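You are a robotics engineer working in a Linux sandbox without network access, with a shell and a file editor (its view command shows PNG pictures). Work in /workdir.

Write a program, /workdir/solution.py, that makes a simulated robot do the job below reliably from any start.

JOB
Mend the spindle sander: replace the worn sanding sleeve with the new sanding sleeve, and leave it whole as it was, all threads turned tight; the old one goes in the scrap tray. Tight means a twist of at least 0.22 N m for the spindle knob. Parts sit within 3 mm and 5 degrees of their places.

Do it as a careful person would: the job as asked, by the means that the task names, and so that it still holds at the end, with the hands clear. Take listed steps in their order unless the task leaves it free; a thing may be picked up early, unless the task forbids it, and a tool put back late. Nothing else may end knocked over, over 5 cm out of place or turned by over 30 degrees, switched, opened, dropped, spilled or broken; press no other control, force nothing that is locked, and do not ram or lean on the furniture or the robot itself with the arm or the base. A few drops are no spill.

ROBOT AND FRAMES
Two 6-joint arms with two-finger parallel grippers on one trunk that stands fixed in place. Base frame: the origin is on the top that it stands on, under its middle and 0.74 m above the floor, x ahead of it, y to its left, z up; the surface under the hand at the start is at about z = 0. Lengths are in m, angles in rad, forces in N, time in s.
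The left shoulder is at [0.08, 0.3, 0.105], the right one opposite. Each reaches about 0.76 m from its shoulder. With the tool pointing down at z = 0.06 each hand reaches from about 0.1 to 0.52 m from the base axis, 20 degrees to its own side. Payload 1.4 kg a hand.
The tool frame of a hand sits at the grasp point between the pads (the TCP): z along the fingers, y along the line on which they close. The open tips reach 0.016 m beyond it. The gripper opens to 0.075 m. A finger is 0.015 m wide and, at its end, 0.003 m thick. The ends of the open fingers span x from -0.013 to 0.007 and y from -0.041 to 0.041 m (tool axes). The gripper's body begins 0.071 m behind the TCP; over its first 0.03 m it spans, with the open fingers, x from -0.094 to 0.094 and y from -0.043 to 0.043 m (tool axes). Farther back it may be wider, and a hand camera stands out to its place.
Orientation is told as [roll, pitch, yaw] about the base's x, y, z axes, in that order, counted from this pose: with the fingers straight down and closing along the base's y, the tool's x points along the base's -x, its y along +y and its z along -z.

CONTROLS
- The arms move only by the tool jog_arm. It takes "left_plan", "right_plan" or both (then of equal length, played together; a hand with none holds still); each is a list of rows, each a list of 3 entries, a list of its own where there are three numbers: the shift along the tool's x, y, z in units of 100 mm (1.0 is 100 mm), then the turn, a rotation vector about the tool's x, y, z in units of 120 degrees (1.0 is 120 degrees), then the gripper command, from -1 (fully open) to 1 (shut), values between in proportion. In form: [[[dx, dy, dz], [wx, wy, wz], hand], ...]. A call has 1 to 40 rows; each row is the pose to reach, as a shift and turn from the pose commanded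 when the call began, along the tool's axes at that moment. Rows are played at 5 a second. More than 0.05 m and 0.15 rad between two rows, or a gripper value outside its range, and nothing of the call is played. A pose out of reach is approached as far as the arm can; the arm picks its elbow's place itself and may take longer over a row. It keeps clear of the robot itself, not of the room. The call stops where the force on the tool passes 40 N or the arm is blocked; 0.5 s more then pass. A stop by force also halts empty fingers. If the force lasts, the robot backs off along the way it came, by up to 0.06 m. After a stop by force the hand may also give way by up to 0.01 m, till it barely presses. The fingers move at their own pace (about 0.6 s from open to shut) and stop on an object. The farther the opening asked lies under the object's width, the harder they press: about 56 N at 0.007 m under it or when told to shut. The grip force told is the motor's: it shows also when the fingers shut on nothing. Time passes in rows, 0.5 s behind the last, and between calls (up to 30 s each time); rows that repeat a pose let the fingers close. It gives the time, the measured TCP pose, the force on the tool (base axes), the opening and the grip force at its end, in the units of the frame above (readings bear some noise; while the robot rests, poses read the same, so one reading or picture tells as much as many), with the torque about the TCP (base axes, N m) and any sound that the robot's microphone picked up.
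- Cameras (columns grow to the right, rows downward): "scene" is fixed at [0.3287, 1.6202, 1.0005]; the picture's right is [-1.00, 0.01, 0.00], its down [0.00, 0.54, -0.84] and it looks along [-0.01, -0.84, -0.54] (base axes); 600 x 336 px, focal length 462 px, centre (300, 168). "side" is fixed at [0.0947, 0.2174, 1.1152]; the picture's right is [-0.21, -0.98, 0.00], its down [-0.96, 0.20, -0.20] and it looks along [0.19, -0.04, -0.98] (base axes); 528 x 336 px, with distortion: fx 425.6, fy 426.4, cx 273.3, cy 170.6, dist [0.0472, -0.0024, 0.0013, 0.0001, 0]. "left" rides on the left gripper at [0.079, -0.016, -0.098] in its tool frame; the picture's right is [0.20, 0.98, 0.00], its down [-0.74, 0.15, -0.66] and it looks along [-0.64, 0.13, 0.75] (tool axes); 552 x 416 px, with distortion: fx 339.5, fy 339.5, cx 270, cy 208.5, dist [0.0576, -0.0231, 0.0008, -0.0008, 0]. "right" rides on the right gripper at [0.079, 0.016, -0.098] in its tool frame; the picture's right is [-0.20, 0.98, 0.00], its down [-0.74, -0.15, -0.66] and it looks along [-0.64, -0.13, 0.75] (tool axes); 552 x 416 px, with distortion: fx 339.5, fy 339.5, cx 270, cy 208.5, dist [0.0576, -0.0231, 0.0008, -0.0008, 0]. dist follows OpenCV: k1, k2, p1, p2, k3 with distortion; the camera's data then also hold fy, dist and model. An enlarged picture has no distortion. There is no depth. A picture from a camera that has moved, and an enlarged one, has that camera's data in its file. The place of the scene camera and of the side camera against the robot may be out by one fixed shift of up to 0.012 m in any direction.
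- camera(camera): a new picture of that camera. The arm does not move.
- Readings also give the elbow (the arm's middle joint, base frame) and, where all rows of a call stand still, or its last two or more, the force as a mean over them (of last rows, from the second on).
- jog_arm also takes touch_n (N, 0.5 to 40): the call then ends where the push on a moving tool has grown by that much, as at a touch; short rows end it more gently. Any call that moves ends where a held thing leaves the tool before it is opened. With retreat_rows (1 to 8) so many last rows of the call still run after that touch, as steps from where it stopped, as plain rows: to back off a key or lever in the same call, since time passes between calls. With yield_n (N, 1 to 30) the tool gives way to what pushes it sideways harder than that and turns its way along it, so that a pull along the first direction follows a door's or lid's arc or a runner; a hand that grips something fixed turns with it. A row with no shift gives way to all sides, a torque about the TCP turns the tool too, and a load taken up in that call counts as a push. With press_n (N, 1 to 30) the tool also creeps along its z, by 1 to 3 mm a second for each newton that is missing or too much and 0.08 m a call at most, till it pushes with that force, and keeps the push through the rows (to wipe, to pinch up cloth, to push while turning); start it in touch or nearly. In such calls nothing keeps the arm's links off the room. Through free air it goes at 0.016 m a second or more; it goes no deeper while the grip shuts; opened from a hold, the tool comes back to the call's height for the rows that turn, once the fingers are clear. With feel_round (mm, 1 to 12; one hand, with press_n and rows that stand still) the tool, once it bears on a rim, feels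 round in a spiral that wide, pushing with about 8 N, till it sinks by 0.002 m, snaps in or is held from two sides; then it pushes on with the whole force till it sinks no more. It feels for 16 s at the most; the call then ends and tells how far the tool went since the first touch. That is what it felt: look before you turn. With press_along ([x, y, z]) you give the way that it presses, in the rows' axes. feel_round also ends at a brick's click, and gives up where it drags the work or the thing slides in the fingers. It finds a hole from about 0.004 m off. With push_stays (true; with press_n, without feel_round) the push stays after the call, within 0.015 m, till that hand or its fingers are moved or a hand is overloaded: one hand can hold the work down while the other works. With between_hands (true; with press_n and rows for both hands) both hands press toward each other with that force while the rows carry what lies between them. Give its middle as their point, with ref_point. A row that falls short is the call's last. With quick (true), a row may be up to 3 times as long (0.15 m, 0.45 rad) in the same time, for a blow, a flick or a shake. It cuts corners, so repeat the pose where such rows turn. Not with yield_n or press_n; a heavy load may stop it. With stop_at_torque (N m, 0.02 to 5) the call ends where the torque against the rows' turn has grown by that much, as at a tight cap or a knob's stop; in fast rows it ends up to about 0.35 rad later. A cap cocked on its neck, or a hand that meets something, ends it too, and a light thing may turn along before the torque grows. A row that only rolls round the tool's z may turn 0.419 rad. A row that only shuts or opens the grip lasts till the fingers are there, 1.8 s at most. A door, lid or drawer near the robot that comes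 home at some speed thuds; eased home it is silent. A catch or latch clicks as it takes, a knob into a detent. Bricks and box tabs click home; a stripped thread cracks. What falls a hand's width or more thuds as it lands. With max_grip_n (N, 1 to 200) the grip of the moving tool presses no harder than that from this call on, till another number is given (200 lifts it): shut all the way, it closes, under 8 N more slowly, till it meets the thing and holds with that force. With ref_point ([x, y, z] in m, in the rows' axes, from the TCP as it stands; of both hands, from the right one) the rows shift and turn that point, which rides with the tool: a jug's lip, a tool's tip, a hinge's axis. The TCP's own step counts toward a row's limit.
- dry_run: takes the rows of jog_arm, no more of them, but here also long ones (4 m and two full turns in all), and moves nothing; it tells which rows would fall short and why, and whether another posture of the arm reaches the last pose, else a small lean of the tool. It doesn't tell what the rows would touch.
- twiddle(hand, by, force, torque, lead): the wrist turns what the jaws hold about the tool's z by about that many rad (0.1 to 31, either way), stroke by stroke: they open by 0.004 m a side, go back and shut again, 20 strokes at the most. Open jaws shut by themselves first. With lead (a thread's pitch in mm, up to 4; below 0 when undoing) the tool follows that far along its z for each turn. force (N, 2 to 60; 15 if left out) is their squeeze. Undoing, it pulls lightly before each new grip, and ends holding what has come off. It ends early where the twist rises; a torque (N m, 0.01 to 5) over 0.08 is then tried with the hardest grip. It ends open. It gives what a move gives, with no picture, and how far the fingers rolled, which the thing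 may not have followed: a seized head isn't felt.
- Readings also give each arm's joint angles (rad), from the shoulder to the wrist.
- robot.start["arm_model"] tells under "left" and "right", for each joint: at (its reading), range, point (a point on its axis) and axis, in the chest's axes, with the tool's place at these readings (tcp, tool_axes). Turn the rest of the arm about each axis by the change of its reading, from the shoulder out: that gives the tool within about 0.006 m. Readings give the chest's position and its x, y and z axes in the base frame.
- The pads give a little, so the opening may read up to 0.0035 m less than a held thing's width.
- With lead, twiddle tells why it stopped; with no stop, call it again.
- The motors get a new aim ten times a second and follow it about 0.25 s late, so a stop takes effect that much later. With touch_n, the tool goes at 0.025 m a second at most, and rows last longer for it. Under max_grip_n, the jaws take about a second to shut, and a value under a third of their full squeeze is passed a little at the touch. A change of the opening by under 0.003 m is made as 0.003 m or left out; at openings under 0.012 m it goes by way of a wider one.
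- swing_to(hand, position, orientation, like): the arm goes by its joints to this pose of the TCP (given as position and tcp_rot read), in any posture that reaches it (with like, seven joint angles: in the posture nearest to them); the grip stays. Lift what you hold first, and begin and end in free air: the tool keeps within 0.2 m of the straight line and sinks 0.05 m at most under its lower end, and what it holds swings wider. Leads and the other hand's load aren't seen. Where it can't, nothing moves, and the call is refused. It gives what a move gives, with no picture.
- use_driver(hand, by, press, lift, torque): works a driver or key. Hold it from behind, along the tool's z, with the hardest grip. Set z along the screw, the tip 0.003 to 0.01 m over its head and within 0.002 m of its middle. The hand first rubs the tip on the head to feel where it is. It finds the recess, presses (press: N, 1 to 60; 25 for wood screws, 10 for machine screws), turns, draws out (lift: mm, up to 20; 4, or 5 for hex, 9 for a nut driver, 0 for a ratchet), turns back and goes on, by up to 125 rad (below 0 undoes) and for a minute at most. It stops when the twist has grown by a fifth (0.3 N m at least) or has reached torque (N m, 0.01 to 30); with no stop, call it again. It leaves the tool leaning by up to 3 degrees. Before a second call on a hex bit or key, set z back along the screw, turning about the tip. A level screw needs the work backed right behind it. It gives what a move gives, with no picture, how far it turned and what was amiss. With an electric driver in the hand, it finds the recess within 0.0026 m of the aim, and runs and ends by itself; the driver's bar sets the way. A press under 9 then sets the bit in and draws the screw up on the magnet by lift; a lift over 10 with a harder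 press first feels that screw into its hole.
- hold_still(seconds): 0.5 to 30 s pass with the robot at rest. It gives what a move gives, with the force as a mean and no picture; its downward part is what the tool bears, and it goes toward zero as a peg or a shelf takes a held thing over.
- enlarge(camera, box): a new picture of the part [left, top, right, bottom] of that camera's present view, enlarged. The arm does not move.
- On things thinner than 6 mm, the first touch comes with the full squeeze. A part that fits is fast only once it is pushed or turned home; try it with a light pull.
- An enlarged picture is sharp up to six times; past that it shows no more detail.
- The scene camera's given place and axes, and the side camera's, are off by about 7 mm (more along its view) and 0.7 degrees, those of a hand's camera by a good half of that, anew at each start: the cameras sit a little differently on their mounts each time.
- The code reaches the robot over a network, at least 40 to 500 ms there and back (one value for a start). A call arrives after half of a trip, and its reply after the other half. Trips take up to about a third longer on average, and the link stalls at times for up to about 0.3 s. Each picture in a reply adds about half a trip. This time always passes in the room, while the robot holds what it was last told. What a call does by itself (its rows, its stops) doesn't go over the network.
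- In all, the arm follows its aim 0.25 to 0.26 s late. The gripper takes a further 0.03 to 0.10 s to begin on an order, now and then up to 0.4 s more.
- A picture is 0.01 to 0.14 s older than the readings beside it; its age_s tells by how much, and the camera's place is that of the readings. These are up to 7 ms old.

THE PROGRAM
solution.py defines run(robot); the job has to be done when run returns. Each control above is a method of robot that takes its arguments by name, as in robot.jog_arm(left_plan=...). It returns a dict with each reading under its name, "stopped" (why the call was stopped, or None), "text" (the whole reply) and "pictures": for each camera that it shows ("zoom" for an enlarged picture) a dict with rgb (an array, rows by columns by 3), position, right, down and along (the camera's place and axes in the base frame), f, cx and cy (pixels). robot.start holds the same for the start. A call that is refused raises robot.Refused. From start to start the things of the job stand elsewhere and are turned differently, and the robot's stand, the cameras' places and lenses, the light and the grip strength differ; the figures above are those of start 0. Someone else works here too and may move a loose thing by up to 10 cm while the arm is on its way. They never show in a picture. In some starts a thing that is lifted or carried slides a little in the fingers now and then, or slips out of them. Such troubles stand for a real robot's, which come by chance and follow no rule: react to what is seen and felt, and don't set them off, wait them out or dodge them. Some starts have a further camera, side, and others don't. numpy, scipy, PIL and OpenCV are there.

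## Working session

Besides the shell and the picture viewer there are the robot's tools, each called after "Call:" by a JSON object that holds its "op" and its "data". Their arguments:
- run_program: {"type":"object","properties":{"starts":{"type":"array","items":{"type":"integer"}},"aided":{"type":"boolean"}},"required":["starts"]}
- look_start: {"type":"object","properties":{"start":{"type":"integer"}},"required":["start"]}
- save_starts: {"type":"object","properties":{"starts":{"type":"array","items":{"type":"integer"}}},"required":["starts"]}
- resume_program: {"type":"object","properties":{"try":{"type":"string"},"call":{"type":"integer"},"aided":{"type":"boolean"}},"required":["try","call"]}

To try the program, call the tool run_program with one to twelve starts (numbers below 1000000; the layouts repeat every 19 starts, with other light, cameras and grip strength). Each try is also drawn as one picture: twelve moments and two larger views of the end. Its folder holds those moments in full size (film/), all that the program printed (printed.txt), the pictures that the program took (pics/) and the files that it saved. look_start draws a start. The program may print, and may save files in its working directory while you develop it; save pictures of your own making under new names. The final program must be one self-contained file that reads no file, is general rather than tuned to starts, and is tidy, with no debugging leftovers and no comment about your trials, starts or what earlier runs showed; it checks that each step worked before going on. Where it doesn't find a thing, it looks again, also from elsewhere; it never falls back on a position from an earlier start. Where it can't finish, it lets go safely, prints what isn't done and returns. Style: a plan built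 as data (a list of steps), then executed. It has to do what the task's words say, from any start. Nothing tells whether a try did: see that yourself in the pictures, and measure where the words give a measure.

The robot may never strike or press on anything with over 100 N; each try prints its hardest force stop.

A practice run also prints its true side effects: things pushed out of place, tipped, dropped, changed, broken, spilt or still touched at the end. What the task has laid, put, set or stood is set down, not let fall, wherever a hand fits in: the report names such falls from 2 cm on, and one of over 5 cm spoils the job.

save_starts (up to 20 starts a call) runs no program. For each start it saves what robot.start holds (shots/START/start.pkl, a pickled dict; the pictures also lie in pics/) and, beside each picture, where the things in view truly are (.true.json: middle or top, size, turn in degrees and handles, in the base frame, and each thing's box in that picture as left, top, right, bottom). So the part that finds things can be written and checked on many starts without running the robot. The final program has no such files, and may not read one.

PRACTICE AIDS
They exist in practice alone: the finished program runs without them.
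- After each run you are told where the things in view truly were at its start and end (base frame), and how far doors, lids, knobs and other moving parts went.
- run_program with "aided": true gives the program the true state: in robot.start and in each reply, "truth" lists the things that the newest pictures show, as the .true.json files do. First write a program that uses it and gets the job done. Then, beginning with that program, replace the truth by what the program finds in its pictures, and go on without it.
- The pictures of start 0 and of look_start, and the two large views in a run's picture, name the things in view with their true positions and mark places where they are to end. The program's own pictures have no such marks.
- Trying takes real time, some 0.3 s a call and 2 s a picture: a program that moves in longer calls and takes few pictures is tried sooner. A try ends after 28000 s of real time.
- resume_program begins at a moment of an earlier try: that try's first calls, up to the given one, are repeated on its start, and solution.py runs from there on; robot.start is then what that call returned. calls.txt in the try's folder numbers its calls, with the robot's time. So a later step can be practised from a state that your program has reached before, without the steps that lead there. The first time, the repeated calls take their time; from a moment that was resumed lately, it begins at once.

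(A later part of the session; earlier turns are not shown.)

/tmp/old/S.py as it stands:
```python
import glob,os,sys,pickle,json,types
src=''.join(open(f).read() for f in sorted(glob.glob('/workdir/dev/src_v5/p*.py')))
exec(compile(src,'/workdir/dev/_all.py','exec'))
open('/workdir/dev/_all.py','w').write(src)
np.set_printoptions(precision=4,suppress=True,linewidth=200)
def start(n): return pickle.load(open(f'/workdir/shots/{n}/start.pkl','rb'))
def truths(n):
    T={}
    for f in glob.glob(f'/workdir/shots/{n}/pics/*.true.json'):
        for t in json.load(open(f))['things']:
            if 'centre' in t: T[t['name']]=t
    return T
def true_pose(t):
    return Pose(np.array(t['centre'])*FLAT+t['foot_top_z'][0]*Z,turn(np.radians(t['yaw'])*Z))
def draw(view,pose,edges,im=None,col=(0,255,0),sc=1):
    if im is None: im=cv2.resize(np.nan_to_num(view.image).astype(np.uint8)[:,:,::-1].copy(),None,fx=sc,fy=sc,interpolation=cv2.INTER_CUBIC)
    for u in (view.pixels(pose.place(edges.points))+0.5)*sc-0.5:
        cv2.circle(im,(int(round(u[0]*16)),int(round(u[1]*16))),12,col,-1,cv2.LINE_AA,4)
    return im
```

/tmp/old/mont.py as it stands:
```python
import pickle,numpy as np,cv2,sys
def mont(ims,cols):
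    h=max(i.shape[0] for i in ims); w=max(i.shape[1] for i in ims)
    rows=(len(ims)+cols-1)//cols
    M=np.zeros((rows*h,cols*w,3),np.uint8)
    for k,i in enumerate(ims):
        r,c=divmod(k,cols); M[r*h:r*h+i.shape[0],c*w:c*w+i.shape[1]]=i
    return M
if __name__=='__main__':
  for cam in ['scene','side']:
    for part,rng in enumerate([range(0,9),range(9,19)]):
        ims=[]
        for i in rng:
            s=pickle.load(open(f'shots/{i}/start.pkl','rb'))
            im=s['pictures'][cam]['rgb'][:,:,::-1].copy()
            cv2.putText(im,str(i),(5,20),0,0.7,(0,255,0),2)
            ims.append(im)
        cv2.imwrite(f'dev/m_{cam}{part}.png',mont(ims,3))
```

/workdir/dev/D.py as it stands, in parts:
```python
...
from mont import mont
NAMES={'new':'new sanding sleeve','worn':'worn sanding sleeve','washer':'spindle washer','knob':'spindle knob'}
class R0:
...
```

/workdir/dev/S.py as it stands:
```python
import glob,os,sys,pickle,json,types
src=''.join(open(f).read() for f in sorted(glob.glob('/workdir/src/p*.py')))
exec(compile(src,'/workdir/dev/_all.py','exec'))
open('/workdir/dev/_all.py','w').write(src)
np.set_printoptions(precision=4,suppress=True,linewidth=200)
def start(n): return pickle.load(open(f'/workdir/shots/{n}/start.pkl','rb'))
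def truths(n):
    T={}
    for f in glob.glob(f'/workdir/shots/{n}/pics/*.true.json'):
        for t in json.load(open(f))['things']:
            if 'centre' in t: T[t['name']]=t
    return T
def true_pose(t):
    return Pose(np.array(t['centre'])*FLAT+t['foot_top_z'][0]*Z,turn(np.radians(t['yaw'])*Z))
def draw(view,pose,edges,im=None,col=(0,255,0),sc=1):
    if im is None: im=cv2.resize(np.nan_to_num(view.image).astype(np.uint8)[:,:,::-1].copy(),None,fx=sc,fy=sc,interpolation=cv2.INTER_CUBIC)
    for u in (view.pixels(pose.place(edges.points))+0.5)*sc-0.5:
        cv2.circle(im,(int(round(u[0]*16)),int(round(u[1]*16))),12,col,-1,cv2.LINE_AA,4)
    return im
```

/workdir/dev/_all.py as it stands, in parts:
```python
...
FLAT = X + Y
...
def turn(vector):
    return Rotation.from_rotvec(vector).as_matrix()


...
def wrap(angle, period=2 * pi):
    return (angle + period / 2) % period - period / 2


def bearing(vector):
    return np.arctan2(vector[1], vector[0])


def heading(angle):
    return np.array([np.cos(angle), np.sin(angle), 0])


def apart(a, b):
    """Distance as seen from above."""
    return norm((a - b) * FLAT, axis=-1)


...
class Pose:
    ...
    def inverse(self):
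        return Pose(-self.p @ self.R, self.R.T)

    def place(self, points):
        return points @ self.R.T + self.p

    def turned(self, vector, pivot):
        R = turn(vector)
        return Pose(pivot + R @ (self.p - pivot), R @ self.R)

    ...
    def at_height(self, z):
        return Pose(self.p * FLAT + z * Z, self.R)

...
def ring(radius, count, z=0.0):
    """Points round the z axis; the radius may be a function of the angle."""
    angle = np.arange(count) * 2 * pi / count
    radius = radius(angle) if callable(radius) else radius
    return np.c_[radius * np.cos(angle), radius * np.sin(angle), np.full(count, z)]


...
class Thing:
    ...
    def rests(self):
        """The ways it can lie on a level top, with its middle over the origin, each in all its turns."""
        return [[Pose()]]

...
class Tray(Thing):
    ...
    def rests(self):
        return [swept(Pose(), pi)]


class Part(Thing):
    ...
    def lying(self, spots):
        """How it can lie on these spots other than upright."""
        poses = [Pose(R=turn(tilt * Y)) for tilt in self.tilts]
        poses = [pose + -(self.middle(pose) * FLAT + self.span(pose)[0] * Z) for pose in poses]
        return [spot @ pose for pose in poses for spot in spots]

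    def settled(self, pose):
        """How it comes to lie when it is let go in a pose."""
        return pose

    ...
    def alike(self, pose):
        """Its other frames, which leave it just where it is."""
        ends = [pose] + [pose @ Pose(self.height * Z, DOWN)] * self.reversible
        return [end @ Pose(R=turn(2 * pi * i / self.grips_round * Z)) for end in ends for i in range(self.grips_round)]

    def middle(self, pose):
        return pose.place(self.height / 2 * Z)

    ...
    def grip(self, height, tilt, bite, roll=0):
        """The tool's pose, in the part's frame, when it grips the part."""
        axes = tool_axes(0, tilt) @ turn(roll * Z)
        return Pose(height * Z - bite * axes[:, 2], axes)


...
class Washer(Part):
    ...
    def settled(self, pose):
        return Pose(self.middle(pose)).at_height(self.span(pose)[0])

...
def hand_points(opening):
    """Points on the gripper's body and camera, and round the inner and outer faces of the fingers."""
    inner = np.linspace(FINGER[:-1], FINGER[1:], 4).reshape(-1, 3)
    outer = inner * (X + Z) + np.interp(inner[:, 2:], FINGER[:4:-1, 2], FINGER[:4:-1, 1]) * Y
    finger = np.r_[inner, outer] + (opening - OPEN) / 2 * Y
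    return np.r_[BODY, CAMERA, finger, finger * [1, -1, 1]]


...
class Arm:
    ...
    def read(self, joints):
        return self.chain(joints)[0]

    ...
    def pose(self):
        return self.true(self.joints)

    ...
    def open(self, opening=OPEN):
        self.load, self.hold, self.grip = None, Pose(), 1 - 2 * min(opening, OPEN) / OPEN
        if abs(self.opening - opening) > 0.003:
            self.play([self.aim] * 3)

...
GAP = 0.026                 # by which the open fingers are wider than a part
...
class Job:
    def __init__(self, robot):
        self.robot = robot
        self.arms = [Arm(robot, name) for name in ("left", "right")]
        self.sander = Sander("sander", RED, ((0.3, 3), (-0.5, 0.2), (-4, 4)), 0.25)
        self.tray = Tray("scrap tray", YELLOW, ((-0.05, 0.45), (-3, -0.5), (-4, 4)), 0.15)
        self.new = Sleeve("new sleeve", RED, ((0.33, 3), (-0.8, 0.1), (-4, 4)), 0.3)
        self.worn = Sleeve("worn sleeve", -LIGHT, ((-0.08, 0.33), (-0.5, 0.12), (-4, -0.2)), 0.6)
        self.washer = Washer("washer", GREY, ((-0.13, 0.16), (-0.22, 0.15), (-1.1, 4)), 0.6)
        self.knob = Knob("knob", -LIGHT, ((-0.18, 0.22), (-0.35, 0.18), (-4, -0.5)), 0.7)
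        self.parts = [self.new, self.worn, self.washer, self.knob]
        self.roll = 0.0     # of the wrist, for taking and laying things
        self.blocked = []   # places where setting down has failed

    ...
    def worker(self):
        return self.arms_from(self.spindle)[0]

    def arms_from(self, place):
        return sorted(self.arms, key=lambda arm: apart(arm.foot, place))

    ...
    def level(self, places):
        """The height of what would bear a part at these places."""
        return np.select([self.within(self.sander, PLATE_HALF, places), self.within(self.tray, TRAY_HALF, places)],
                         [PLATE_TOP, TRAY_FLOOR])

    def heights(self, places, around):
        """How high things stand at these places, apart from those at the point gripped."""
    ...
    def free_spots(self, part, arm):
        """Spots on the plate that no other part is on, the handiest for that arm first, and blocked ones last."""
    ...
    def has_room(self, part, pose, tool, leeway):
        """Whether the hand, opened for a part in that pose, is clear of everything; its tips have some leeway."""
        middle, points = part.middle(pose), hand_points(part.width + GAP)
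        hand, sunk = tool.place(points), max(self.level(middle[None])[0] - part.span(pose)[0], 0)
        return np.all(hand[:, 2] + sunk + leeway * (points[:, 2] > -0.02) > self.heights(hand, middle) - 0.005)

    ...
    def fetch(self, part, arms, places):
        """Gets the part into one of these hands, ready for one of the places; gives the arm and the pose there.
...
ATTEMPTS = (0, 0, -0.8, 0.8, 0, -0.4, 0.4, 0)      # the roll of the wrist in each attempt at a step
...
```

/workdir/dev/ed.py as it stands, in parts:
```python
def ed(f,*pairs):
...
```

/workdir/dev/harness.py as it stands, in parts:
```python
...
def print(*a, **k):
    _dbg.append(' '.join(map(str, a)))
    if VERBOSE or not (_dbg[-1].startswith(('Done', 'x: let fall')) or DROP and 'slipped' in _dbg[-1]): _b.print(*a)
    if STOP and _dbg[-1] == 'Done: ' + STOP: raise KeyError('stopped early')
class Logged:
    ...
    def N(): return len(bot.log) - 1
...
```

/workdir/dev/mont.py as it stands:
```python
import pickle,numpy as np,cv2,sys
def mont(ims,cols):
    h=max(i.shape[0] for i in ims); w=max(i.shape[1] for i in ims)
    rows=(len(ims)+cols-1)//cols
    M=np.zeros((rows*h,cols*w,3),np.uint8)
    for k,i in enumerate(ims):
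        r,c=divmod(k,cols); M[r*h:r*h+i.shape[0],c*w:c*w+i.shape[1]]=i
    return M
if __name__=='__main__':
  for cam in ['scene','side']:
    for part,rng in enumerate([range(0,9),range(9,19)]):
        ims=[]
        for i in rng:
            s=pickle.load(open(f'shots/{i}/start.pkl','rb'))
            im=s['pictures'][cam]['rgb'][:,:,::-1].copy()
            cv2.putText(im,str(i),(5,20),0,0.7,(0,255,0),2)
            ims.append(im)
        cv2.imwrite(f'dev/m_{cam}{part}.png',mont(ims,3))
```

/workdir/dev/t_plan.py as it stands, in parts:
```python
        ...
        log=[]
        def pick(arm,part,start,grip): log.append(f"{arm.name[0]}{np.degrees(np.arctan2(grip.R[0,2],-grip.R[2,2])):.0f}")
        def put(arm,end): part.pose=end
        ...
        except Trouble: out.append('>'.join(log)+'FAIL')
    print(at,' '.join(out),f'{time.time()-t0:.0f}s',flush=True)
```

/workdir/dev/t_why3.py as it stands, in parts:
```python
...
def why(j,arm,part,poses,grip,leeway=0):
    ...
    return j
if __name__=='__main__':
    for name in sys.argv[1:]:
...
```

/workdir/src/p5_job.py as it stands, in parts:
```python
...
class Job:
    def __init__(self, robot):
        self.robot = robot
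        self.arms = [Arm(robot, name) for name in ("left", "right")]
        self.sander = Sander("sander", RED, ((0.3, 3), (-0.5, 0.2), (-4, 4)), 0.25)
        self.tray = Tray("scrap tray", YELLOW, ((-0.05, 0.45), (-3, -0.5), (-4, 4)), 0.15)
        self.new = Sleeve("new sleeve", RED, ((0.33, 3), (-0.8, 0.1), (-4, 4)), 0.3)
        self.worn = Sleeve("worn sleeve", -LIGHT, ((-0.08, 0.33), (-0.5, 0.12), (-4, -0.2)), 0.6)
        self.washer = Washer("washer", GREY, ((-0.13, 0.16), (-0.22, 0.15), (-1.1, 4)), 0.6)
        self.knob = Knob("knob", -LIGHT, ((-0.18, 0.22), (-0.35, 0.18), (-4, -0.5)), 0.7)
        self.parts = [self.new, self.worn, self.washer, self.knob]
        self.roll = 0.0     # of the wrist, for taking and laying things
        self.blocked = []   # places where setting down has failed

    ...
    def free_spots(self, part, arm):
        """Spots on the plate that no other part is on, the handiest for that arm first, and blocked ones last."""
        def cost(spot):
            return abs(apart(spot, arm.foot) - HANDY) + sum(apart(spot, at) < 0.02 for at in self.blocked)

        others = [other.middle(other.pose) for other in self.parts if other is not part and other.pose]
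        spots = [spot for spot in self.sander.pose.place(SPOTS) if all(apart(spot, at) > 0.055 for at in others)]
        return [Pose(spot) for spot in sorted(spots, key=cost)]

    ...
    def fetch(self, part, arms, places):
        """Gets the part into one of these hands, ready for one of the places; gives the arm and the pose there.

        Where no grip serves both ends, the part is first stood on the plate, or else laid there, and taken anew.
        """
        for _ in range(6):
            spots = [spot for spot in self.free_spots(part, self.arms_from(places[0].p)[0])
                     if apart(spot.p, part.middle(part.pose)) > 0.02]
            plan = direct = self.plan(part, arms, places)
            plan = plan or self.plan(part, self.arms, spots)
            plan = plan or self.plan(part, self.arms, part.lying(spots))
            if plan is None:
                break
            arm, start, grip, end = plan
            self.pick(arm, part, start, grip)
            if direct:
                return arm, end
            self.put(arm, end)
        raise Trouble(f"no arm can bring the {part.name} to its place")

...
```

```bash
cd /workdir/runs; for d in 032_start26 033_start26 039_start201; do echo == $d; grep -n "slipped\|DROP\|STOP\|SOUND\|drops" $d/debug.txt | head; grep -n "^DROP =\|^EXP" $d/solution.py; done; grep -B8 -A8 "tighten the knob: the knob slipped" 039_start201/debug.txt | cut -c1-170; for d in 041_* 042_* 036_* 039_* 040_*; do grep -h "hold .* \(knob\|sleeve\)" $d/debug.txt; done | awk '{for(i=1;i<=NF;i++) if($i=="tilt") print $(i+1)}' | sort -n | tail -15 | tr '\n' ' '
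```

```text
== 032_start26
106:      STOP 155 stopped in row 2 (left hand): the held thing left the tool; the commanded pose is now the measured one
107:lay the knob aside: the knob slipped out of the fingers
1546:DROP = None
== 033_start26
106:      STOP 155 stopped in row 2 (left hand): the held thing left the tool; the commanded pose is now the measured one
107:lay the knob aside: the knob slipped out of the fingers
132:    if STOP and _dbg[-1] == 'Done: ' + STOP: raise KeyError('stopped early')
1551:DROP = None
== 039_start201
112:      STOP 186 stopped in row 5 (left hand): the held thing left the tool; the commanded pose is now the measured one
113:lay the washer aside: the washer slipped out of the fingers
232:      STOP 445 stopped in row 13 (left hand): the torque grew by the amount asked; the commanded pose is now the measured one
256:      STOP 489 stopped in row 1 (left hand): the held thing left the tool; the commanded pose is now the measured one
257:tighten the knob: the knob slipped out of the fingers
258:      STOP 490 stopped in row 4 (left hand): the held thing left the tool; the commanded pose is now the measured one
269:      STOP 513 stopped in row 2 (left hand): the torque grew by the amount asked; the commanded pose is now the measured one
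1568:DROP = None
   [476] twist 0.37 roll 0.89 w 0.0309
   [478] twist 0.44 roll 0.82 w 0.0308
   [480] twist 0.41 roll 0.73 w 0.0309
   [482] twist 0.46 roll 0.65 w 0.0309
   [484] twist 0.37 roll 0.57 w 0.0311
   [486] twist 0.46 roll 0.49 w 0.0311
   [488] twist 0.37 roll 0.41 w 0.0312
      STOP 489 stopped in row 1 (left hand): the held thing left the tool; the commanded pose is now the measured one
tighten the knob: the knob slipped out of the fingers
      STOP 490 stopped in row 4 (left hand): the held thing left the tool; the commanded pose is now the measured one
tighten the knob: stopped in row 4 (left hand): the held thing left the tool; the commanded pose is now the measured one
   [494] sight left n 138 [-0.1  0.1  0.1] [ 0.21 -0.11  0.48]
   [494] spindle knob share 0.90 n 56 at [271.2 161.3  63.1] tilt 0.0 err [-0.3  0.7  0.4] yaw 158.0 truetilt 0 z [0.062, 0.09]
   [497] sight left n 143 [-0.5 -0.7  0.1] [-0.06  0.13 -0.28]
   [497] spindle knob share 0.85 n 48 at [270.8 160.8  62.8] tilt 0.0 err [-0.7  0.1  0.1] yaw 158.0 truetilt 0 z [0.062, 0.09]
   [500] sight left n 168 [0.2 0.9 0.4] [-0.27 -0.15  0.04]
   [500] spindle knob share 0.79 n 34 at [271.4 160.7  62.1] tilt 0.0 err [-0.1  0.1 -0.7] yaw 158.0 truetilt 0 z [0.062, 0.09]
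0.8 0.9 1.1 1.1 1.3 1.4 1.5 1.6 1.8 2.7 2.8 3.1 4.1 4.5 12.2 grep: 041_start2000/debug.txt: No such file or directory
grep: 041_start2001/debug.txt: No such file or directory
grep: 041_start2002/debug.txt: No such file or directory
grep: 041_start2003/debug.txt: No such file or directory
grep: 041_start2004/debug.txt: No such file or directory
grep: 041_start2005/debug.txt: No such file or directory
grep: 041_start2006/debug.txt: No such file or directory
grep: 041_start2007/debug.txt: No such file or directory
grep: 041_start2008/debug.txt: No such file or directory
grep: 041_start2009/debug.txt: No such file or directory
grep: 041_start2010/debug.txt: No such file or directory
grep: 041_start2011/debug.txt: No such file or directory
grep: 042_start3013/debug.txt: No such file or directory
grep: 042_start3014/debug.txt: No such file or directory
grep: 042_start3015/debug.txt: No such file or directory
grep: 042_start3016/debug.txt: No such file or directory
grep: 042_start3017/debug.txt: No such file or directory
grep: 042_start3018/debug.txt: No such file or directory
grep: 042_start3019/debug.txt: No such file or directory
grep: 042_start3020/debug.txt: No such file or directory
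grep: 042_start3021/debug.txt: No such file or directory
grep: 042_start3022/debug.txt: No such file or directory
grep: 042_start3023/debug.txt: No such file or directory
grep: 042_start3024/debug.txt: No such file or directory
grep: 036_start1000/debug.txt: No such file or directory
grep: 036_start1001/debug.txt: No such file or directory
grep: 036_start1002/debug.txt: No such file or directory
grep: 036_start1003/debug.txt: No such file or directory
grep: 036_start1004/debug.txt: No such file or directory
grep: 036_start1005/debug.txt: No such file or directory
grep: 036_start1006/debug.txt: No such file or directory
grep: 036_start1007/debug.txt: No such file or directory
grep: 036_start1008/debug.txt: No such file or directory
grep: 036_start1009/debug.txt: No such file or directory
grep: 036_start1010/debug.txt: No such file or directory
grep: 036_start1011/debug.txt: No such file or directory
```

```bash
cd /workdir/dev; export OPENBLAS_NUM_THREADS=1; rm -rf src_v6; cp -r ../src src_v6; ls ../shots | tr '\n' ' '; cat > t_knob.py <<'E'
from D import *
import time
from collections import Counter
def layout(n):
    class Mock:
        Refused=RuntimeError; start=start(n)
        def dry_run(s,**k): return {'text':''}
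    j=Job(Mock()); j.park=lambda but=None:None; T=truths(n)
    k=T.get('spindle knob') or T.get('worn sanding sleeve')
    j.sander.pose=Pose(np.array(k['centre'])*FLAT,turn(np.radians(k['yaw']+90)*Z)); j.tray.pose=true_pose(T['scrap tray']).at_height(0)
    j.worn.pose=j.sander.pose.at_height(0.008); j.washer.pose=j.sander.pose.at_height(0.059)
    if 'new sanding sleeve' in T: j.new.pose=true_pose(T['new sanding sleeve']).at_height(0)
    return j
def trial(i,key='knob'):
    rng=np.random.default_rng(i); j=layout(i%19); part=getattr(j,key)
    if key=='new': j.worn.pose=Pose(j.tray.pose.p+0.004*Z); j.washer.pose=j.free_spots(j.washer,j.worker)[0]; j.knob.pose=j.free_spots(j.knob,j.worker)[0]
    if key=='washer': j.knob.pose=j.free_spots(j.knob,j.worker)[0]
    near=i%2; rests=[Pose()]+part.lying([Pose()]); kind=[0,3,0,1,3,2][i//2%6] if key=='knob' else i//2%2 if key!='washer' else 0
    while True:
        p0=j.spindle+(rng.uniform(0.044,0.075) if near else rng.uniform(0.075,0.16))*heading(rng.uniform(0,2*pi))
        if j.heights(p0+ring(0.024,12),j.spindle).max()<0.02: break
    p0[2]=j.level(p0[None])[0]; part.pose=Pose(p0,turn(rng.uniform(0,2*pi)*Z))@rests[kind]; log=[]; first=part.pose
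    def pick(arm,part,start,grip): log.append(f"{arm.name[0]}{np.degrees(np.arctan2(grip.R[0,2],-grip.R[2,2])):.0f}")
    def put(arm,end): part.pose=part.settled(end).turned(rng.normal()*0.03*Z,part.middle(end))
    j.pick,j.put=pick,put; ok=False
    for roll in ATTEMPTS[1:4]:
        j.roll=roll
        try: j.fetch(part,[j.worker],[Pose(j.spindle+part.seat*Z)]); ok=True; break
        except Trouble: log.append('|')
    return ok,near,kind,log,j,first
if __name__=='__main__':
    key=sys.argv[1]; C=Counter(); N=Counter(); picks=0; t0=time.time()
    for i in eval(sys.argv[2]):
        ok,near,kind,log,j,first=trial(i,key); N[near,kind]+=1; C[near,kind]+=ok; picks+=len(log)*ok; m=getattr(j,key).middle(first)
        if not ok and len(sys.argv)>3: print(i,'near' if near else 'far',kind,f'r {apart(m,j.spindle)*1e3:.0f} az {np.degrees(wrap(bearing(m-j.spindle)-bearing(j.worker.foot-j.spindle))):.0f} reach {apart(m,j.worker.foot):.2f}','>'.join(log[:8]))
    print({k:f'{C[k]}/{N[k]}' for k in sorted(N)},sum(C.values()),'/',sum(N.values()),'picks',round(picks/sum(C.values()),2),f'{time.time()-t0:.0f}s')
E
python t_knob.py knob "range(0,120)" v > a.txt 2>&1 & python t_knob.py knob "range(120,240)" v; wait; cat a.txt
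```

```text
0 1 10 11 12 13 14 15 16 17 18 19 2 20 21 22 23 24 25 26 27 28 29 3 30 31 32 33 34 35 36 37 38 39 4 40 41 42 43 44 45 46 47 48 49 5 50 51 52 53 54 55 56 57 58 6 7 8 9 130 far 2 r 114 az 156 reach 0.44 |>|>|
140 far 3 r 132 az 76 reach 0.25 l180>l180>l180>l180>l180>l180>|>l180
141 near 3 r 67 az 127 reach 0.38 |>|>|
143 near 2 r 57 az 120 reach 0.37 |>|>|
150 far 1 r 75 az 104 reach 0.36 |>|>|
153 near 3 r 73 az -36 reach 0.28 |>|>|
154 far 2 r 125 az 6 reach 0.21 |>|>|
158 far 3 r 157 az 62 reach 0.24 |>|>|
159 near 3 r 69 az 60 reach 0.22 l180>l180>l180>l180>l180>l180>|>l180
163 near 1 r 69 az -137 reach 0.30 |>|>|
166 far 2 r 136 az -171 reach 0.47 |>|>|
170 far 3 r 142 az 113 reach 0.42 r180>r180>r180>r180>r180>r180>|>r180
176 far 3 r 152 az -178 reach 0.49 |>|>|
178 far 2 r 140 az -131 reach 0.36 |>|>|
179 near 2 r 72 az 107 reach 0.37 |>|>|
186 far 1 r 122 az -3 reach 0.22 |>|>|
188 far 3 r 83 az 27 reach 0.27 r180>r180>r180>r180>r180>r180>|>r180
189 near 3 r 59 az 179 reach 0.40 r180>r180>r180>r180>r180>r180>|>r180
190 far 2 r 120 az -117 reach 0.32 |>|>|
195 near 3 r 45 az 159 reach 0.38 r180>r180>r180>r180>r180>r180>|>r180
200 far 3 r 130 az 7 reach 0.21 |>|>|
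201 near 3 r 75 az 46 reach 0.20 |>|>|
207 near 3 r 53 az -53 reach 0.31 r180>r180>r180>r180>r180>r180>|>r180
214 far 2 r 83 az -80 reach 0.33 |>|>|
215 near 2 r 72 az 158 reach 0.34 |>|>|
227 near 2 r 59 az -55 reach 0.31 |>|>|
230 far 3 r 76 az -46 reach 0.29 |>|>|
235 near 1 r 59 az -122 reach 0.29 l90>l90>l90>l90>l90>l90>|>l90
238 far 2 r 110 az 76 reach 0.33 |>|>|
239 near 2 r 44 az -60 reach 0.23 |>|>|
{(0, 0): '20/20', (0, 1): '8/10', (0, 2): '3/10', (0, 3): '13/20', (1, 0): '20/20', (1, 1): '8/10', (1, 2): '5/10', (1, 3): '13/20'} 90 / 120 picks 2.97 61s
3 near 3 r 47 az -146 reach 0.38 |>|>|
6 far 1 r 121 az -95 reach 0.30 |>|>|
10 far 2 r 156 az -157 reach 0.49 |>|>|
20 far 3 r 99 az -66 reach 0.31 |>|>|
26 far 3 r 117 az -63 reach 0.22 l180>l180>l180>l180>l180>l180>|>l180
30 far 1 r 95 az 7 reach 0.16 |>|>|
31 near 1 r 72 az 178 reach 0.32 |>|>|
32 far 3 r 89 az -26 reach 0.26 |>|>|
50 far 3 r 142 az 94 reach 0.30 |>|>|
53 near 0 r 44 az 27 reach 0.30 |>|>|
54 far 1 r 94 az -45 reach 0.28 |>|>|
55 near 1 r 70 az 82 reach 0.34 r134>r90>r90>r90>r90>r90>|>r90
56 far 3 r 137 az 134 reach 0.44 |>|>|
58 far 2 r 101 az 85 reach 0.34 |>|>|
59 near 2 r 62 az 66 reach 0.32 |>|>|
65 near 0 r 45 az -45 reach 0.31 |>|>|
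66 far 1 r 154 az 18 reach 0.20 |>|>|
68 far 3 r 116 az 158 reach 0.36 |>|>|
69 near 3 r 62 az -17 reach 0.19 |>|>|
71 near 2 r 52 az -42 reach 0.30 |>|>|
74 far 3 r 132 az 9 reach 0.21 r134>r90>r90>r90>r90>r90>|>r90
75 near 3 r 51 az -176 reach 0.39 r180>r180>r180>r180>r180>r180>|>r180
78 far 1 r 111 az 98 reach 0.37 |>|>|
81 near 3 r 57 az -155 reach 0.39 r180>r180>r180>r180>r180>r180>|>r180
82 far 2 r 160 az 90 reach 0.31 |>|>|
83 near 2 r 54 az -131 reach 0.29 |>|>|
93 near 3 r 75 az -36 reach 0.28 |>|>|
95 near 2 r 61 az -178 reach 0.31 |>|>|
102 far 1 r 89 az 64 reach 0.22 |>|>|
104 far 3 r 146 az 18 reach 0.20 |>|>|
114 far 1 r 137 az -96 reach 0.30 |>|>|
{(0, 0): '20/20', (0, 1): '3/10', (0, 2): '7/10', (0, 3): '12/20', (1, 0): '18/20', (1, 1): '8/10', (1, 2): '6/10', (1, 3): '15/20'} 89 / 120 picks 2.96 58s
```

```bash
cd /workdir/dev; export OPENBLAS_NUM_THREADS=1; cat > t_knob2.py <<'E'
from t_knob import *
from t_why3 import why
for i in eval(sys.argv[1]):
    ok,near,kind,log,j,first=trial(i); part=j.knob
    if len(sys.argv)>2: first=part.pose
    part.pose=first; m=part.middle(first)
    print('==',i,'kind',kind,'local',(j.sander.pose.inverse().place(m)*1e3).round(),f'reach {apart(m,j.worker.foot):.2f}',log[:4])
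    for arm in j.arms_from(m)[:1]:
        for hold in part.holds:
            r=why(j,arm,part,part.alike(part.pose),part.grip(*hold))
            if r[0]: print('    ',np.round(hold,3),r)
E
python t_knob2.py "[6,10,20,30,31,32,50,54,56,58,59,66,68,69,71,78,82,83,93,95,102,104,114]" | cut -c1-130
```

```text
== 6 kind 1 local [-67. 101.  16.] reach 0.30 ['|', '|', '|']
     [0.022 0.8   0.007] ({'clash': 1}, '1.6 at [ -4. -28.  15.] h 0.014')
     [ 0.022 -0.8    0.007] ({'clash': 1}, '4.2 at [ 7. 31. 15.] h 0.014')
     [0.022 0.7   0.007] ({'clash': 1}, '10.0 at [-94.  55. -57.] h 0.000')
     [ 0.022 -0.7    0.007] ({'clash': 1}, '4.1 at [ 7. 31. 15.] h 0.014')
     [ 0.022 -1.571  0.007] ({'clash': 1}, '1.6 at [ 7. 31. 15.] h 0.014')
     [0.022 1.571 0.007] ({'clash': 1}, '1.6 at [  7. -31.  15.] h 0.014')
     [0.022 2.342 0.007] ({'hid': 1}, '')
     [ 0.022 -2.342  0.007] ({'clash': 1}, '67.7 at [-94. -27. -71.] h 0.079')
     [0.013 1.571 0.004 1.571] ({'clash': 1}, '4.6 at [  7. -31.  15.] h 0.014')
     [ 0.013  1.571  0.004 -1.571] ({'roll': 1}, '')
== 10 kind 2 local [ 41. 151.  14.] reach 0.49 ['|', '|', '|']
     [0.022 0.2   0.   ] ({'clash': 1}, '31.6 at [-94. -55. -57.] h 0.014')
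     [0.022 0.4   0.   ] ({'clash': 1}, '10.4 at [-94. -55. -57.] h 0.014')
     [ 0.022 -0.3    0.   ] ({'roll': 1}, '')
     [0.022 0.8   0.007] ({'clash': 1}, '0.2 at [ -4. -28.  15.] h 0.014')
     [ 0.022 -0.8    0.007] ({'roll': 1}, '')
     [0.022 0.7   0.007] ({'clash': 1}, '0.2 at [ -4. -28.  15.] h 0.014')
     [ 0.022 -0.7    0.007] ({'roll': 1}, '')
     [ 0.022 -1.571  0.007] ({'roll': 1}, '')
     [0.022 1.571 0.007] ({'clash': 1}, '2.1 at [  7. -31.  15.] h 0.014')
== 20 kind 3 local [-96.  24.  13.] reach 0.31 ['|', '|', '|']
     [0.022 2.342 0.007] ({'clash': 3, 'roll': 1}, '12.8 at [-94.  55. -57.] h 0.000')
     [ 0.022 -2.342  0.007] ({'clash': 3, 'roll': 1}, '9.1 at [-0. 31. 15.] h 0.014')
     [0.022 3.142 0.007] ({'clash': 3, 'roll': 1}, '7.2 at [ -8. -28.  10.] h 0.014')
== 30 kind 1 local [-86.  41.  16.] reach 0.16 ['|', '|', '|']
     [0.022 0.8   0.007] ({'clash': 1}, '12.9 at [-94. -55. -57.] h 0.014')
     [ 0.022 -0.8    0.007] ({'clash': 1}, '7.6 at [  7.  55. -57.] h 0.069')
     [0.022 0.7   0.007] ({'clash': 1}, '24.0 at [-94. -55. -57.] h 0.014')
     [ 0.022 -0.7    0.007] ({'clash': 1}, '14.8 at [ 94. -27. -71.] h 0.014')
     [ 0.022 -1.571  0.007] ({'clash': 1}, '1.6 at [ 7. 31. 15.] h 0.014')
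     [0.022 1.571 0.007] ({'clash': 1}, '1.6 at [  7. -31.  15.] h 0.014')
     [0.022 2.342 0.007] ({'clash': 1}, '4.2 at [  7. -31.  15.] h 0.014')
     [ 0.022 -2.342  0.007] ({'clash': 1}, '1.6 at [-4. 28. 15.] h 0.014')
     [0.013 1.571 0.004 1.571] ({'clash': 1}, '4.9 at [-79.  47. -49.] h 0.079')
     [ 0.013  1.571  0.004 -1.571] ({'roll': 1}, '')
== 31 kind 1 local [ 67. -25.  16.] reach 0.32 ['|', '|', '|']
     [0.022 0.8   0.007] ({'roll': 1}, '')
     [ 0.022 -0.8    0.007] ({'clash': 1}, '29.0 at [  7.  42. -27.] h 0.069')
     [0.022 0.7   0.007] ({'roll': 1}, '')
     [ 0.022 -0.7    0.007] ({'clash': 1}, '32.2 at [  7.  48. -42.] h 0.079')
     [ 0.022 -1.571  0.007] ({'clash': 1}, '1.6 at [  7. -31.  15.] h 0.014')
     [0.022 1.571 0.007] ({'roll': 1}, '')
     [0.022 2.342 0.007] ({'roll': 1}, '')
     [ 0.022 -2.342  0.007] ({'clash': 1}, '45.2 at [-63. -39. -42.] h 0.057')
     [0.013 1.571 0.004 1.571] ({'roll': 1}, '')
     [ 0.013  1.571  0.004 -1.571] ({'clash': 1}, '9.4 at [-38.  40. -22.] h 0.057')
== 32 kind 3 local [-80. -39.  13.] reach 0.26 ['|', '|', '|']
     [0.022 2.342 0.007] ({'clash': 3, 'roll': 1}, '12.8 at [-94.  55. -57.] h 0.000')
     [ 0.022 -2.342  0.007] ({'clash': 3, 'roll': 1}, '14.9 at [ 7. 31. 15.] h 0.014')
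     [0.022 3.142 0.007] ({'clash': 3, 'roll': 1}, '12.3 at [ 7. 31. 15.] h 0.014')
== 50 kind 3 local [ -36. -137.   13.] reach 0.30 ['|', '|', '|']
     [0.022 2.342 0.007] ({'roll': 1, 'clash': 3}, '12.8 at [-94.  55. -57.] h 0.000')
     [ 0.022 -2.342  0.007] ({'roll': 1, 'clash': 3}, '14.9 at [ 7. 31. 15.] h 0.014')
     [0.022 3.142 0.007] ({'roll': 1, 'clash': 3}, '12.3 at [ 7. 31. 15.] h 0.014')
== 54 kind 1 local [-93. -11.  16.] reach 0.28 ['|', '|', '|']
     [0.022 0.8   0.007] ({'clash': 1}, '67.6 at [-63. -39. -42.] h 0.079')
     [ 0.022 -0.8    0.007] ({'roll': 1}, '')
     [0.022 0.7   0.007] ({'clash': 1}, '75.4 at [-63. -39. -42.] h 0.079')
     [ 0.022 -0.7    0.007] ({'roll': 1}, '')
     [ 0.022 -1.571  0.007] ({'roll': 1}, '')
     [0.022 1.571 0.007] ({'clash': 1}, '1.2 at [ -0. -31.  15.] h 0.014')
     [0.022 2.342 0.007] ({'clash': 1}, '4.2 at [  7. -31.  15.] h 0.014')
     [ 0.022 -2.342  0.007] ({'roll': 1}, '')
     [0.013 1.571 0.004 1.571] ({'roll': 1}, '')
     [ 0.013  1.571  0.004 -1.571] ({'clash': 1}, '4.6 at [  7. -31.  15.] h 0.014')
== 56 kind 3 local [136.  14.  13.] reach 0.44 ['|', '|', '|']
     [0.022 2.342 0.007] ({'clash': 2, 'roll': 2}, '12.8 at [-94.  55. -57.] h 0.000')
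     [ 0.022 -2.342  0.007] ({'clash': 2, 'roll': 2}, '2.9 at [ 94. -40. -71.] h 0.000')
     [0.022 3.142 0.007] ({'reach': 2, 'roll': 2}, '')
== 58 kind 2 local [ 74. -69.  14.] reach 0.34 ['|', '|', '|']
     [0.022 0.2   0.   ] ({'clash': 1}, '31.6 at [-94.  55. -57.] h 0.014')
     [0.022 0.4   0.   ] ({'clash': 1}, '10.4 at [-94.  55. -57.] h 0.014')
     [ 0.022 -0.3    0.   ] ({'roll': 1}, '')
     [0.022 0.8   0.007] ({'clash': 1}, '0.2 at [-4. 28. 15.] h 0.014')
     [ 0.022 -0.8    0.007] ({'roll': 1}, '')
     [0.022 0.7   0.007] ({'clash': 1}, '0.2 at [-4. 28. 15.] h 0.014')
     [ 0.022 -0.7    0.007] ({'roll': 1}, '')
     [ 0.022 -1.571  0.007] ({'roll': 1}, '')
     [0.022 1.571 0.007] ({'clash': 1}, '4.8 at [ 94. -40. -71.] h 0.057')
== 59 kind 2 local [ 29. -55.  28.] reach 0.32 ['|', '|', '|']
     [0.022 0.2   0.   ] ({'clash': 1}, '46.1 at [-16.  34.   1.] h 0.069')
     [0.022 0.4   0.   ] ({'clash': 1}, '44.7 at [-12.  33.   6.] h 0.069')
     [ 0.022 -0.3    0.   ] ({'roll': 1}, '')
     [0.022 0.8   0.007] ({'clash': 1}, '38.3 at [-8. 32. 10.] h 0.069')
     [ 0.022 -0.8    0.007] ({'roll': 1}, '')
     [0.022 0.7   0.007] ({'clash': 1}, '38.9 at [-8. 32. 10.] h 0.069')
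     [ 0.022 -0.7    0.007] ({'roll': 1}, '')
     [ 0.022 -1.571  0.007] ({'roll': 1}, '')
     [0.022 1.571 0.007] ({'clash': 1}, '38.1 at [-4. 31. 15.] h 0.069')
== 66 kind 1 local [ -54. -144.   16.] reach 0.20 ['|', '|', '|']
     [0.022 0.8   0.007] ({'clash': 1}, '12.9 at [-94.  55. -57.] h 0.014')
     [ 0.022 -0.8    0.007] ({'roll': 1}, '')
     [0.022 0.7   0.007] ({'clash': 1}, '24.0 at [-94.  55. -57.] h 0.014')
     [ 0.022 -0.7    0.007] ({'roll': 1}, '')
     [ 0.022 -1.571  0.007] ({'roll': 1}, '')
     [0.022 1.571 0.007] ({'clash': 1}, '1.6 at [ 7. 31. 15.] h 0.014')
     [0.022 2.342 0.007] ({'clash': 1}, '4.2 at [ 7. 31. 15.] h 0.014')
     [ 0.022 -2.342  0.007] ({'roll': 1}, '')
     [0.013 1.571 0.004 1.571] ({'clash': 1}, '4.6 at [ 7. 31. 15.] h 0.014')
     [ 0.013  1.571  0.004 -1.571] ({'clash': 1}, '4.6 at [  7. -31.  15.] h 0.014')
== 68 kind 3 local [ 67. -95.  13.] reach 0.36 ['|', '|', '|']
     [0.022 2.342 0.007] ({'clash': 3, 'roll': 1}, '12.8 at [-94.  55. -57.] h 0.000')
     [ 0.022 -2.342  0.007] ({'clash': 3, 'roll': 1}, '14.9 at [  7. -31.  15.] h 0.014')
     [0.022 3.142 0.007] ({'clash': 3, 'roll': 1}, '12.3 at [  7. -31.  15.] h 0.014')
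== 69 kind 3 local [-51.  36.  27.] reach 0.19 ['|', '|', '|']
     [0.022 2.342 0.007] ({'clash': 3, 'roll': 1}, '7.2 at [-79. -47. -49.] h 0.014')
     [ 0.022 -2.342  0.007] ({'clash': 3, 'roll': 1}, '0.9 at [ 7. 31. 15.] h 0.014')
     [0.022 3.142 0.007] ({'clash': 3, 'roll': 1}, '11.1 at [  7. -42. -27.] h 0.069')
== 71 kind 2 local [-51.  -9.  28.] reach 0.30 ['|', '|', '|']
     [0.022 0.2   0.   ] ({'roll': 1}, '')
     [0.022 0.4   0.   ] ({'roll': 1}, '')
     [ 0.022 -0.3    0.   ] ({'clash': 1}, '48.2 at [  7. -31.  15.] h 0.069')
     [0.022 0.8   0.007] ({'roll': 1}, '')
     [ 0.022 -0.8    0.007] ({'clash': 1}, '42.9 at [  7. -31.  15.] h 0.069')
     [0.022 0.7   0.007] ({'roll': 1}, '')
     [ 0.022 -0.7    0.007] ({'clash': 1}, '43.2 at [  7. -31.  15.] h 0.069')
     [ 0.022 -1.571  0.007] ({'clash': 1}, '41.5 at [ -4. -28.  15.] h 0.069')
     [0.022 1.571 0.007] ({'roll': 1}, '')
== 78 kind 1 local [ 95. -56.  16.] reach 0.37 ['|', '|', '|']
     [0.022 0.8   0.007] ({'roll': 1}, '')
     [ 0.022 -0.8    0.007] ({'clash': 1}, '20.6 at [ 40.  40. -71.] h 0.069')
     [0.022 0.7   0.007] ({'roll': 1}, '')
     [ 0.022 -0.7    0.007] ({'clash': 1}, '29.0 at [ 40.  40. -71.] h 0.069')
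     [ 0.022 -1.571  0.007] ({'ok': 1}, '')
     [0.022 1.571 0.007] ({'roll': 1}, '')
     [0.022 2.342 0.007] ({'roll': 1}, '')
     [ 0.022 -2.342  0.007] ({'reach': 1}, '')
     [0.013 1.571 0.004 1.571] ({'clash': 1}, '4.6 at [ 7. 31. 15.] h 0.014')
     [ 0.013  1.571  0.004 -1.571] ({'clash': 1}, '4.6 at [  7. -31.  15.] h 0.014')
== 82 kind 2 local [  98. -126.   14.] reach 0.31 ['|', '|', '|']
     [0.022 0.2   0.   ] ({'clash': 1}, '31.6 at [-94.  55. -57.] h 0.014')
     [0.022 0.4   0.   ] ({'clash': 1}, '10.4 at [-94.  55. -57.] h 0.014')
     [ 0.022 -0.3    0.   ] ({'clash': 1}, '7.0 at [  7. -31.  15.] h 0.014')
     [0.022 0.8   0.007] ({'clash': 1}, '0.2 at [-4. 31. 15.] h 0.014')
     [ 0.022 -0.8    0.007] ({'clash': 1}, '1.7 at [  7. -31.  15.] h 0.014')
     [0.022 0.7   0.007] ({'clash': 1}, '0.2 at [-4. 31. 15.] h 0.014')
     [ 0.022 -0.7    0.007] ({'clash': 1}, '2.0 at [  7. -31.  15.] h 0.014')
     [ 0.022 -1.571  0.007] ({'clash': 1}, '17.7 at [-79. -47. -49.] h 0.057')
     [0.022 1.571 0.007] ({'clash': 1}, '4.8 at [ 94.  40. -71.] h 0.057')
== 83 kind 2 local [52. 15. 28.] reach 0.29 ['|', '|', '|']
     [0.022 0.2   0.   ] ({'clash': 1}, '58.6 at [-38. -30. -22.] h 0.079')
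     [0.022 0.4   0.   ] ({'clash': 1}, '50.2 at [-38. -30. -22.] h 0.079')
     [ 0.022 -0.3    0.   ] ({'clash': 1}, '29.4 at [  7.  36. -12.] h 0.069')
     [0.022 0.8   0.007] ({'clash': 1}, '35.2 at [-12. -28.   6.] h 0.069')
     [ 0.022 -0.8    0.007] ({'clash': 1}, '16.7 at [  7.  36. -12.] h 0.069')
     [0.022 0.7   0.007] ({'clash': 1}, '37.3 at [-27. -29. -11.] h 0.079')
     [ 0.022 -0.7    0.007] ({'clash': 1}, '26.5 at [ 7. 34. -3.] h 0.069')
     [ 0.022 -1.571  0.007] ({'clash': 1}, '37.1 at [ 7. 31. 15.] h 0.069')
     [0.022 1.571 0.007] ({'clash': 1}, '26.1 at [-12. -28.   6.] h 0.069')
== 93 kind 3 local [-72. -20.  13.] reach 0.28 ['|', '|', '|']
     [0.022 2.342 0.007] ({'clash': 3, 'roll': 1}, '58.1 at [-63.  48. -42.] h 0.057')
     [ 0.022 -2.342  0.007] ({'clash': 3, 'roll': 1}, '28.0 at [  7.  42. -27.] h 0.057')
     [0.022 3.142 0.007] ({'clash': 3, 'roll': 1}, '17.1 at [-38.  30. -22.] h 0.057')
== 95 kind 2 local [ 52. -31.  28.] reach 0.31 ['|', '|', '|']
     [0.022 0.2   0.   ] ({'clash': 1}, '47.5 at [-27.  29. -11.] h 0.069')
     [0.022 0.4   0.   ] ({'clash': 1}, '45.5 at [-8. 32. 10.] h 0.069')
     [ 0.022 -0.3    0.   ] ({'clash': 1}, '41.9 at [  7. -33.   6.] h 0.069')
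     [0.022 0.8   0.007] ({'clash': 1}, '41.4 at [-4. 31. 15.] h 0.069')
     [ 0.022 -0.8    0.007] ({'clash': 1}, '42.9 at [  7. -31.  15.] h 0.069')
     [0.022 0.7   0.007] ({'clash': 1}, '38.9 at [-8. 28. 10.] h 0.069')
     [ 0.022 -0.7    0.007] ({'clash': 1}, '43.2 at [  7. -31.  15.] h 0.069')
     [ 0.022 -1.571  0.007] ({'clash': 1}, '40.0 at [ -0. -31.  15.] h 0.069')
     [0.022 1.571 0.007] ({'clash': 1}, '41.1 at [ 3. 31. 15.] h 0.069')
== 102 kind 1 local [-76. -46.  16.] reach 0.22 ['|', '|', '|']
     [0.022 0.8   0.007] ({'clash': 1}, '12.9 at [-94.  55. -57.] h 0.014')
     [ 0.022 -0.8    0.007] ({'roll': 1}, '')
     [0.022 0.7   0.007] ({'clash': 1}, '24.0 at [-94.  55. -57.] h 0.014')
     [ 0.022 -0.7    0.007] ({'roll': 1}, '')
     [ 0.022 -1.571  0.007] ({'roll': 1}, '')
     [0.022 1.571 0.007] ({'clash': 1}, '1.6 at [ 7. 31. 15.] h 0.014')
     [0.022 2.342 0.007] ({'clash': 1}, '4.2 at [ 7. 31. 15.] h 0.014')
     [ 0.022 -2.342  0.007] ({'roll': 1}, '')
     [0.013 1.571 0.004 1.571] ({'clash': 1}, '4.6 at [ 7. 31. 15.] h 0.014')
     [ 0.013  1.571  0.004 -1.571] ({'clash': 1}, '4.6 at [  7. -31.  15.] h 0.014')
== 104 kind 3 local [ -52. -137.   13.] reach 0.20 ['|', '|', '|']
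     [0.022 2.342 0.007] ({'clash': 2, 'roll': 2}, '26.8 at [-94.  55. -57.] h 0.014')
     [ 0.022 -2.342  0.007] ({'clash': 2, 'roll': 2}, '14.9 at [ 7. 31. 15.] h 0.014')
     [0.022 3.142 0.007] ({'clash': 2, 'roll': 2}, '11.8 at [ -4. -28.  15.] h 0.014')
== 114 kind 1 local [ 86. 107.  16.] reach 0.30 ['|', '|', '|']
     [0.022 0.8   0.007] ({'roll': 1}, '')
     [ 0.022 -0.8    0.007] ({'clash': 1}, '4.2 at [  7. -31.  15.] h 0.014')
     [0.022 0.7   0.007] ({'roll': 1}, '')
     [ 0.022 -0.7    0.007] ({'clash': 1}, '14.8 at [ 94. -40. -71.] h 0.014')
     [ 0.022 -1.571  0.007] ({'clash': 1}, '1.6 at [  7. -31.  15.] h 0.014')
     [0.022 1.571 0.007] ({'roll': 1}, '')
     [0.022 2.342 0.007] ({'roll': 1}, '')
     [ 0.022 -2.342  0.007] ({'clash': 1}, '1.6 at [ -4. -28.  15.] h 0.014')
     [0.013 1.571 0.004 1.571] ({'clash': 1}, '4.6 at [ 7. 31. 15.] h 0.014')
     [ 0.013  1.571  0.004 -1.571] ({'clash': 1}, '4.6 at [  7. -31.  15.] h 0.014')
```

```bash
cd /workdir/dev; export OPENBLAS_NUM_THREADS=1; cat ed.py; python - <<'E'
s=open('t_knob.py').read()
s=s.replace("        if j.heights(p0+ring(0.024,12),j.spindle).max()<0.02: break","        lv=j.level(p0[None])[0]\n        if j.heights(p0+ring(0.019,12),j.spindle).max()<lv+0.001 and j.level(p0+ring(0.008,12)).min()>=lv: break")
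s=s.replace("def trial(","if os.environ.get('PATCH'): exec(os.environ['PATCH'])\ndef trial(")
open('t_knob.py','w').write(s)
from ed import ed
ed('p5',("""        \"\"\"Whether the hand, opened for a part in that pose, is clear of everything; its tips have some leeway.\"\"\"
        middle, points = part.middle(pose), hand_points(part.width + GAP)
""","""        \"\"\"Whether the hand has room to close on a part in that pose; its tips have some leeway.\"\"\"
        middle, points = part.middle(pose), np.r_[hand_points(part.width + GAP), hand_points(part.width + GAP / 3)]
"""))
E
python t_knob.py knob "range(0,120)" > a.txt 2>&1 & PATCH="Knob.holds=Knob.holds+[*product([0.0215],(pi/2,-pi/2,pi,1.12,-1.12),[0.013]),(0.022,0.55,0),(0.022,-0.55,0)]" python t_knob.py knob "range(0,120)" v; wait; cat a.txt
```

```text
def ed(f,*pairs):
    p='/workdir/src/'+f if not f.startswith('/') else f
    import glob
    p=glob.glob(p+'*')[0]; s=open(p).read()
    for pr in pairs:
        if len(pr)==2:
            assert s.count(pr[0])==1,(s.count(pr[0]),pr[0]); s=s.replace(*pr)
        else:
            a=s.index(pr[0]); b=s.index(pr[1],a); s=s[:a]+pr[2]+s[b:]
    open(p,'w').write(s)
20 far 3 r 99 az -66 reach 0.31 |>|>|
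26 far 3 r 117 az -63 reach 0.22 l180>l180>l180>l180>l180>l180>|>l180
43 near 1 r 45 az 71 reach 0.33 |>|>|
45 near 3 r 68 az 145 reach 0.31 l180>l180>l180>l180>l180>l180>|>l180
50 far 3 r 95 az 26 reach 0.17 |>|>|
53 near 0 r 44 az 27 reach 0.30 |>|>|
55 near 1 r 70 az 82 reach 0.34 r134>r90>r90>r90>r90>r90>|>r90
56 far 3 r 137 az 134 reach 0.44 |>|>|
59 near 2 r 62 az 66 reach 0.32 |>|>|
65 near 0 r 45 az -45 reach 0.31 |>|>|
69 near 3 r 62 az -17 reach 0.19 |>|>|
71 near 2 r 52 az -42 reach 0.30 |>|>|
75 near 3 r 51 az -176 reach 0.39 r180>r180>r180>r180>r180>r180>|>r180
78 far 1 r 111 az 98 reach 0.37 |>|>|
81 near 3 r 57 az -155 reach 0.39 r180>r180>r180>r180>r180>r180>|>r180
83 near 2 r 54 az -131 reach 0.29 |>|>|
93 near 3 r 58 az -75 reach 0.33 r180>r180>r180>r180>r180>r180>|>r180
95 near 2 r 61 az -178 reach 0.31 |>|>|
105 near 3 r 47 az -49 reach 0.31 |>|>|
{(0, 0): '20/20', (0, 1): '9/10', (0, 2): '10/10', (0, 3): '16/20', (1, 0): '18/20', (1, 1): '8/10', (1, 2): '6/10', (1, 3): '14/20'} 101 / 120 picks 2.99 84s
{(0, 0): '20/20', (0, 1): '8/10', (0, 2): '9/10', (0, 3): '16/20', (1, 0): '18/20', (1, 1): '8/10', (1, 2): '6/10', (1, 3): '13/20'} 98 / 120 picks 2.95 63s
```

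```bash
cd /workdir/dev; export OPENBLAS_NUM_THREADS=1; python - <<'E'
from ed import ed
ed('p5',("""            plan = plan or self.plan(part, self.arms, part.lying(spots))
            if plan is None:
                break
""","""            if plan is None:
                self.poor_places.append(part.middle(part.pose))
                plan = self.plan(part, self.arms, part.lying(spots))
            if plan is None:
                break
"""))
import re
p='/workdir/src/p5_job.py'; s=open(p).read()
s=s.replace("self.blocked = []   # places where setting down has failed","self.poor_places = []       # where a part could not be set down, or not be taken the right way")
s=s.replace("self.blocked","self.poor_places").replace("and blocked ones last","and poor ones last")
s=s.replace("self.roll = 0.0     # of","self.roll = 0.0             # of")
open(p,'w').write(s)
E
export H="Knob.holds=Knob.holds+[*product([0.0215],(pi/2,-pi/2,pi),[0.013]),(0.022,0.55,0)]"
PATCH=$H python t_knob.py knob "range(120,240)" v > a.txt 2>&1 & PATCH=$H python t_knob.py knob "range(0,120)" v; wait; cat a.txt
```

```text
20 far 3 r 99 az -66 reach 0.31 |>|>|
26 far 3 r 117 az -63 reach 0.22 l180>l180>l180>l180>l180>l180>|>l180
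43 near 1 r 45 az 71 reach 0.33 |>|>|
45 near 3 r 68 az 145 reach 0.31 l180>l180>l180>l180>l180>l180>|>l180
50 far 3 r 95 az 26 reach 0.17 |>|>|
53 near 0 r 44 az 27 reach 0.30 |>|>|
56 far 3 r 137 az 134 reach 0.44 |>|>|
59 near 2 r 62 az 66 reach 0.32 |>|>|
65 near 0 r 45 az -45 reach 0.31 |>|>|
69 near 3 r 62 az -17 reach 0.19 |>|>|
71 near 2 r 52 az -42 reach 0.30 |>|>|
75 near 3 r 51 az -176 reach 0.39 r180>r180>r180>l180>r180>r180>|>r180
78 far 1 r 111 az 98 reach 0.37 |>|>|
83 near 2 r 54 az -131 reach 0.29 |>|>|
95 near 2 r 61 az -178 reach 0.31 |>|>|
105 near 3 r 47 az -49 reach 0.31 |>|>|
{(0, 0): '20/20', (0, 1): '9/10', (0, 2): '10/10', (0, 3): '16/20', (1, 0): '18/20', (1, 1): '9/10', (1, 2): '6/10', (1, 3): '16/20'} 104 / 120 picks 3.28 70s
141 near 3 r 44 az -166 reach 0.38 |>|>|
143 near 2 r 57 az 120 reach 0.37 |>|>|
159 near 3 r 55 az -43 reach 0.21 l180>l180>l180>l180>l180>l180>|>l180
176 far 3 r 152 az -178 reach 0.49 l180>r180>r180>l180>r180>r180>|>r180
178 far 2 r 140 az -131 reach 0.36 |>|>|
190 far 2 r 120 az -117 reach 0.32 |>|>|
215 near 2 r 75 az 89 reach 0.28 |>|>|
239 near 2 r 44 az -60 reach 0.23 |>|>|
{(0, 0): '20/20', (0, 1): '10/10', (0, 2): '8/10', (0, 3): '19/20', (1, 0): '20/20', (1, 1): '10/10', (1, 2): '7/10', (1, 3): '18/20'} 112 / 120 picks 3.71 77s
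```

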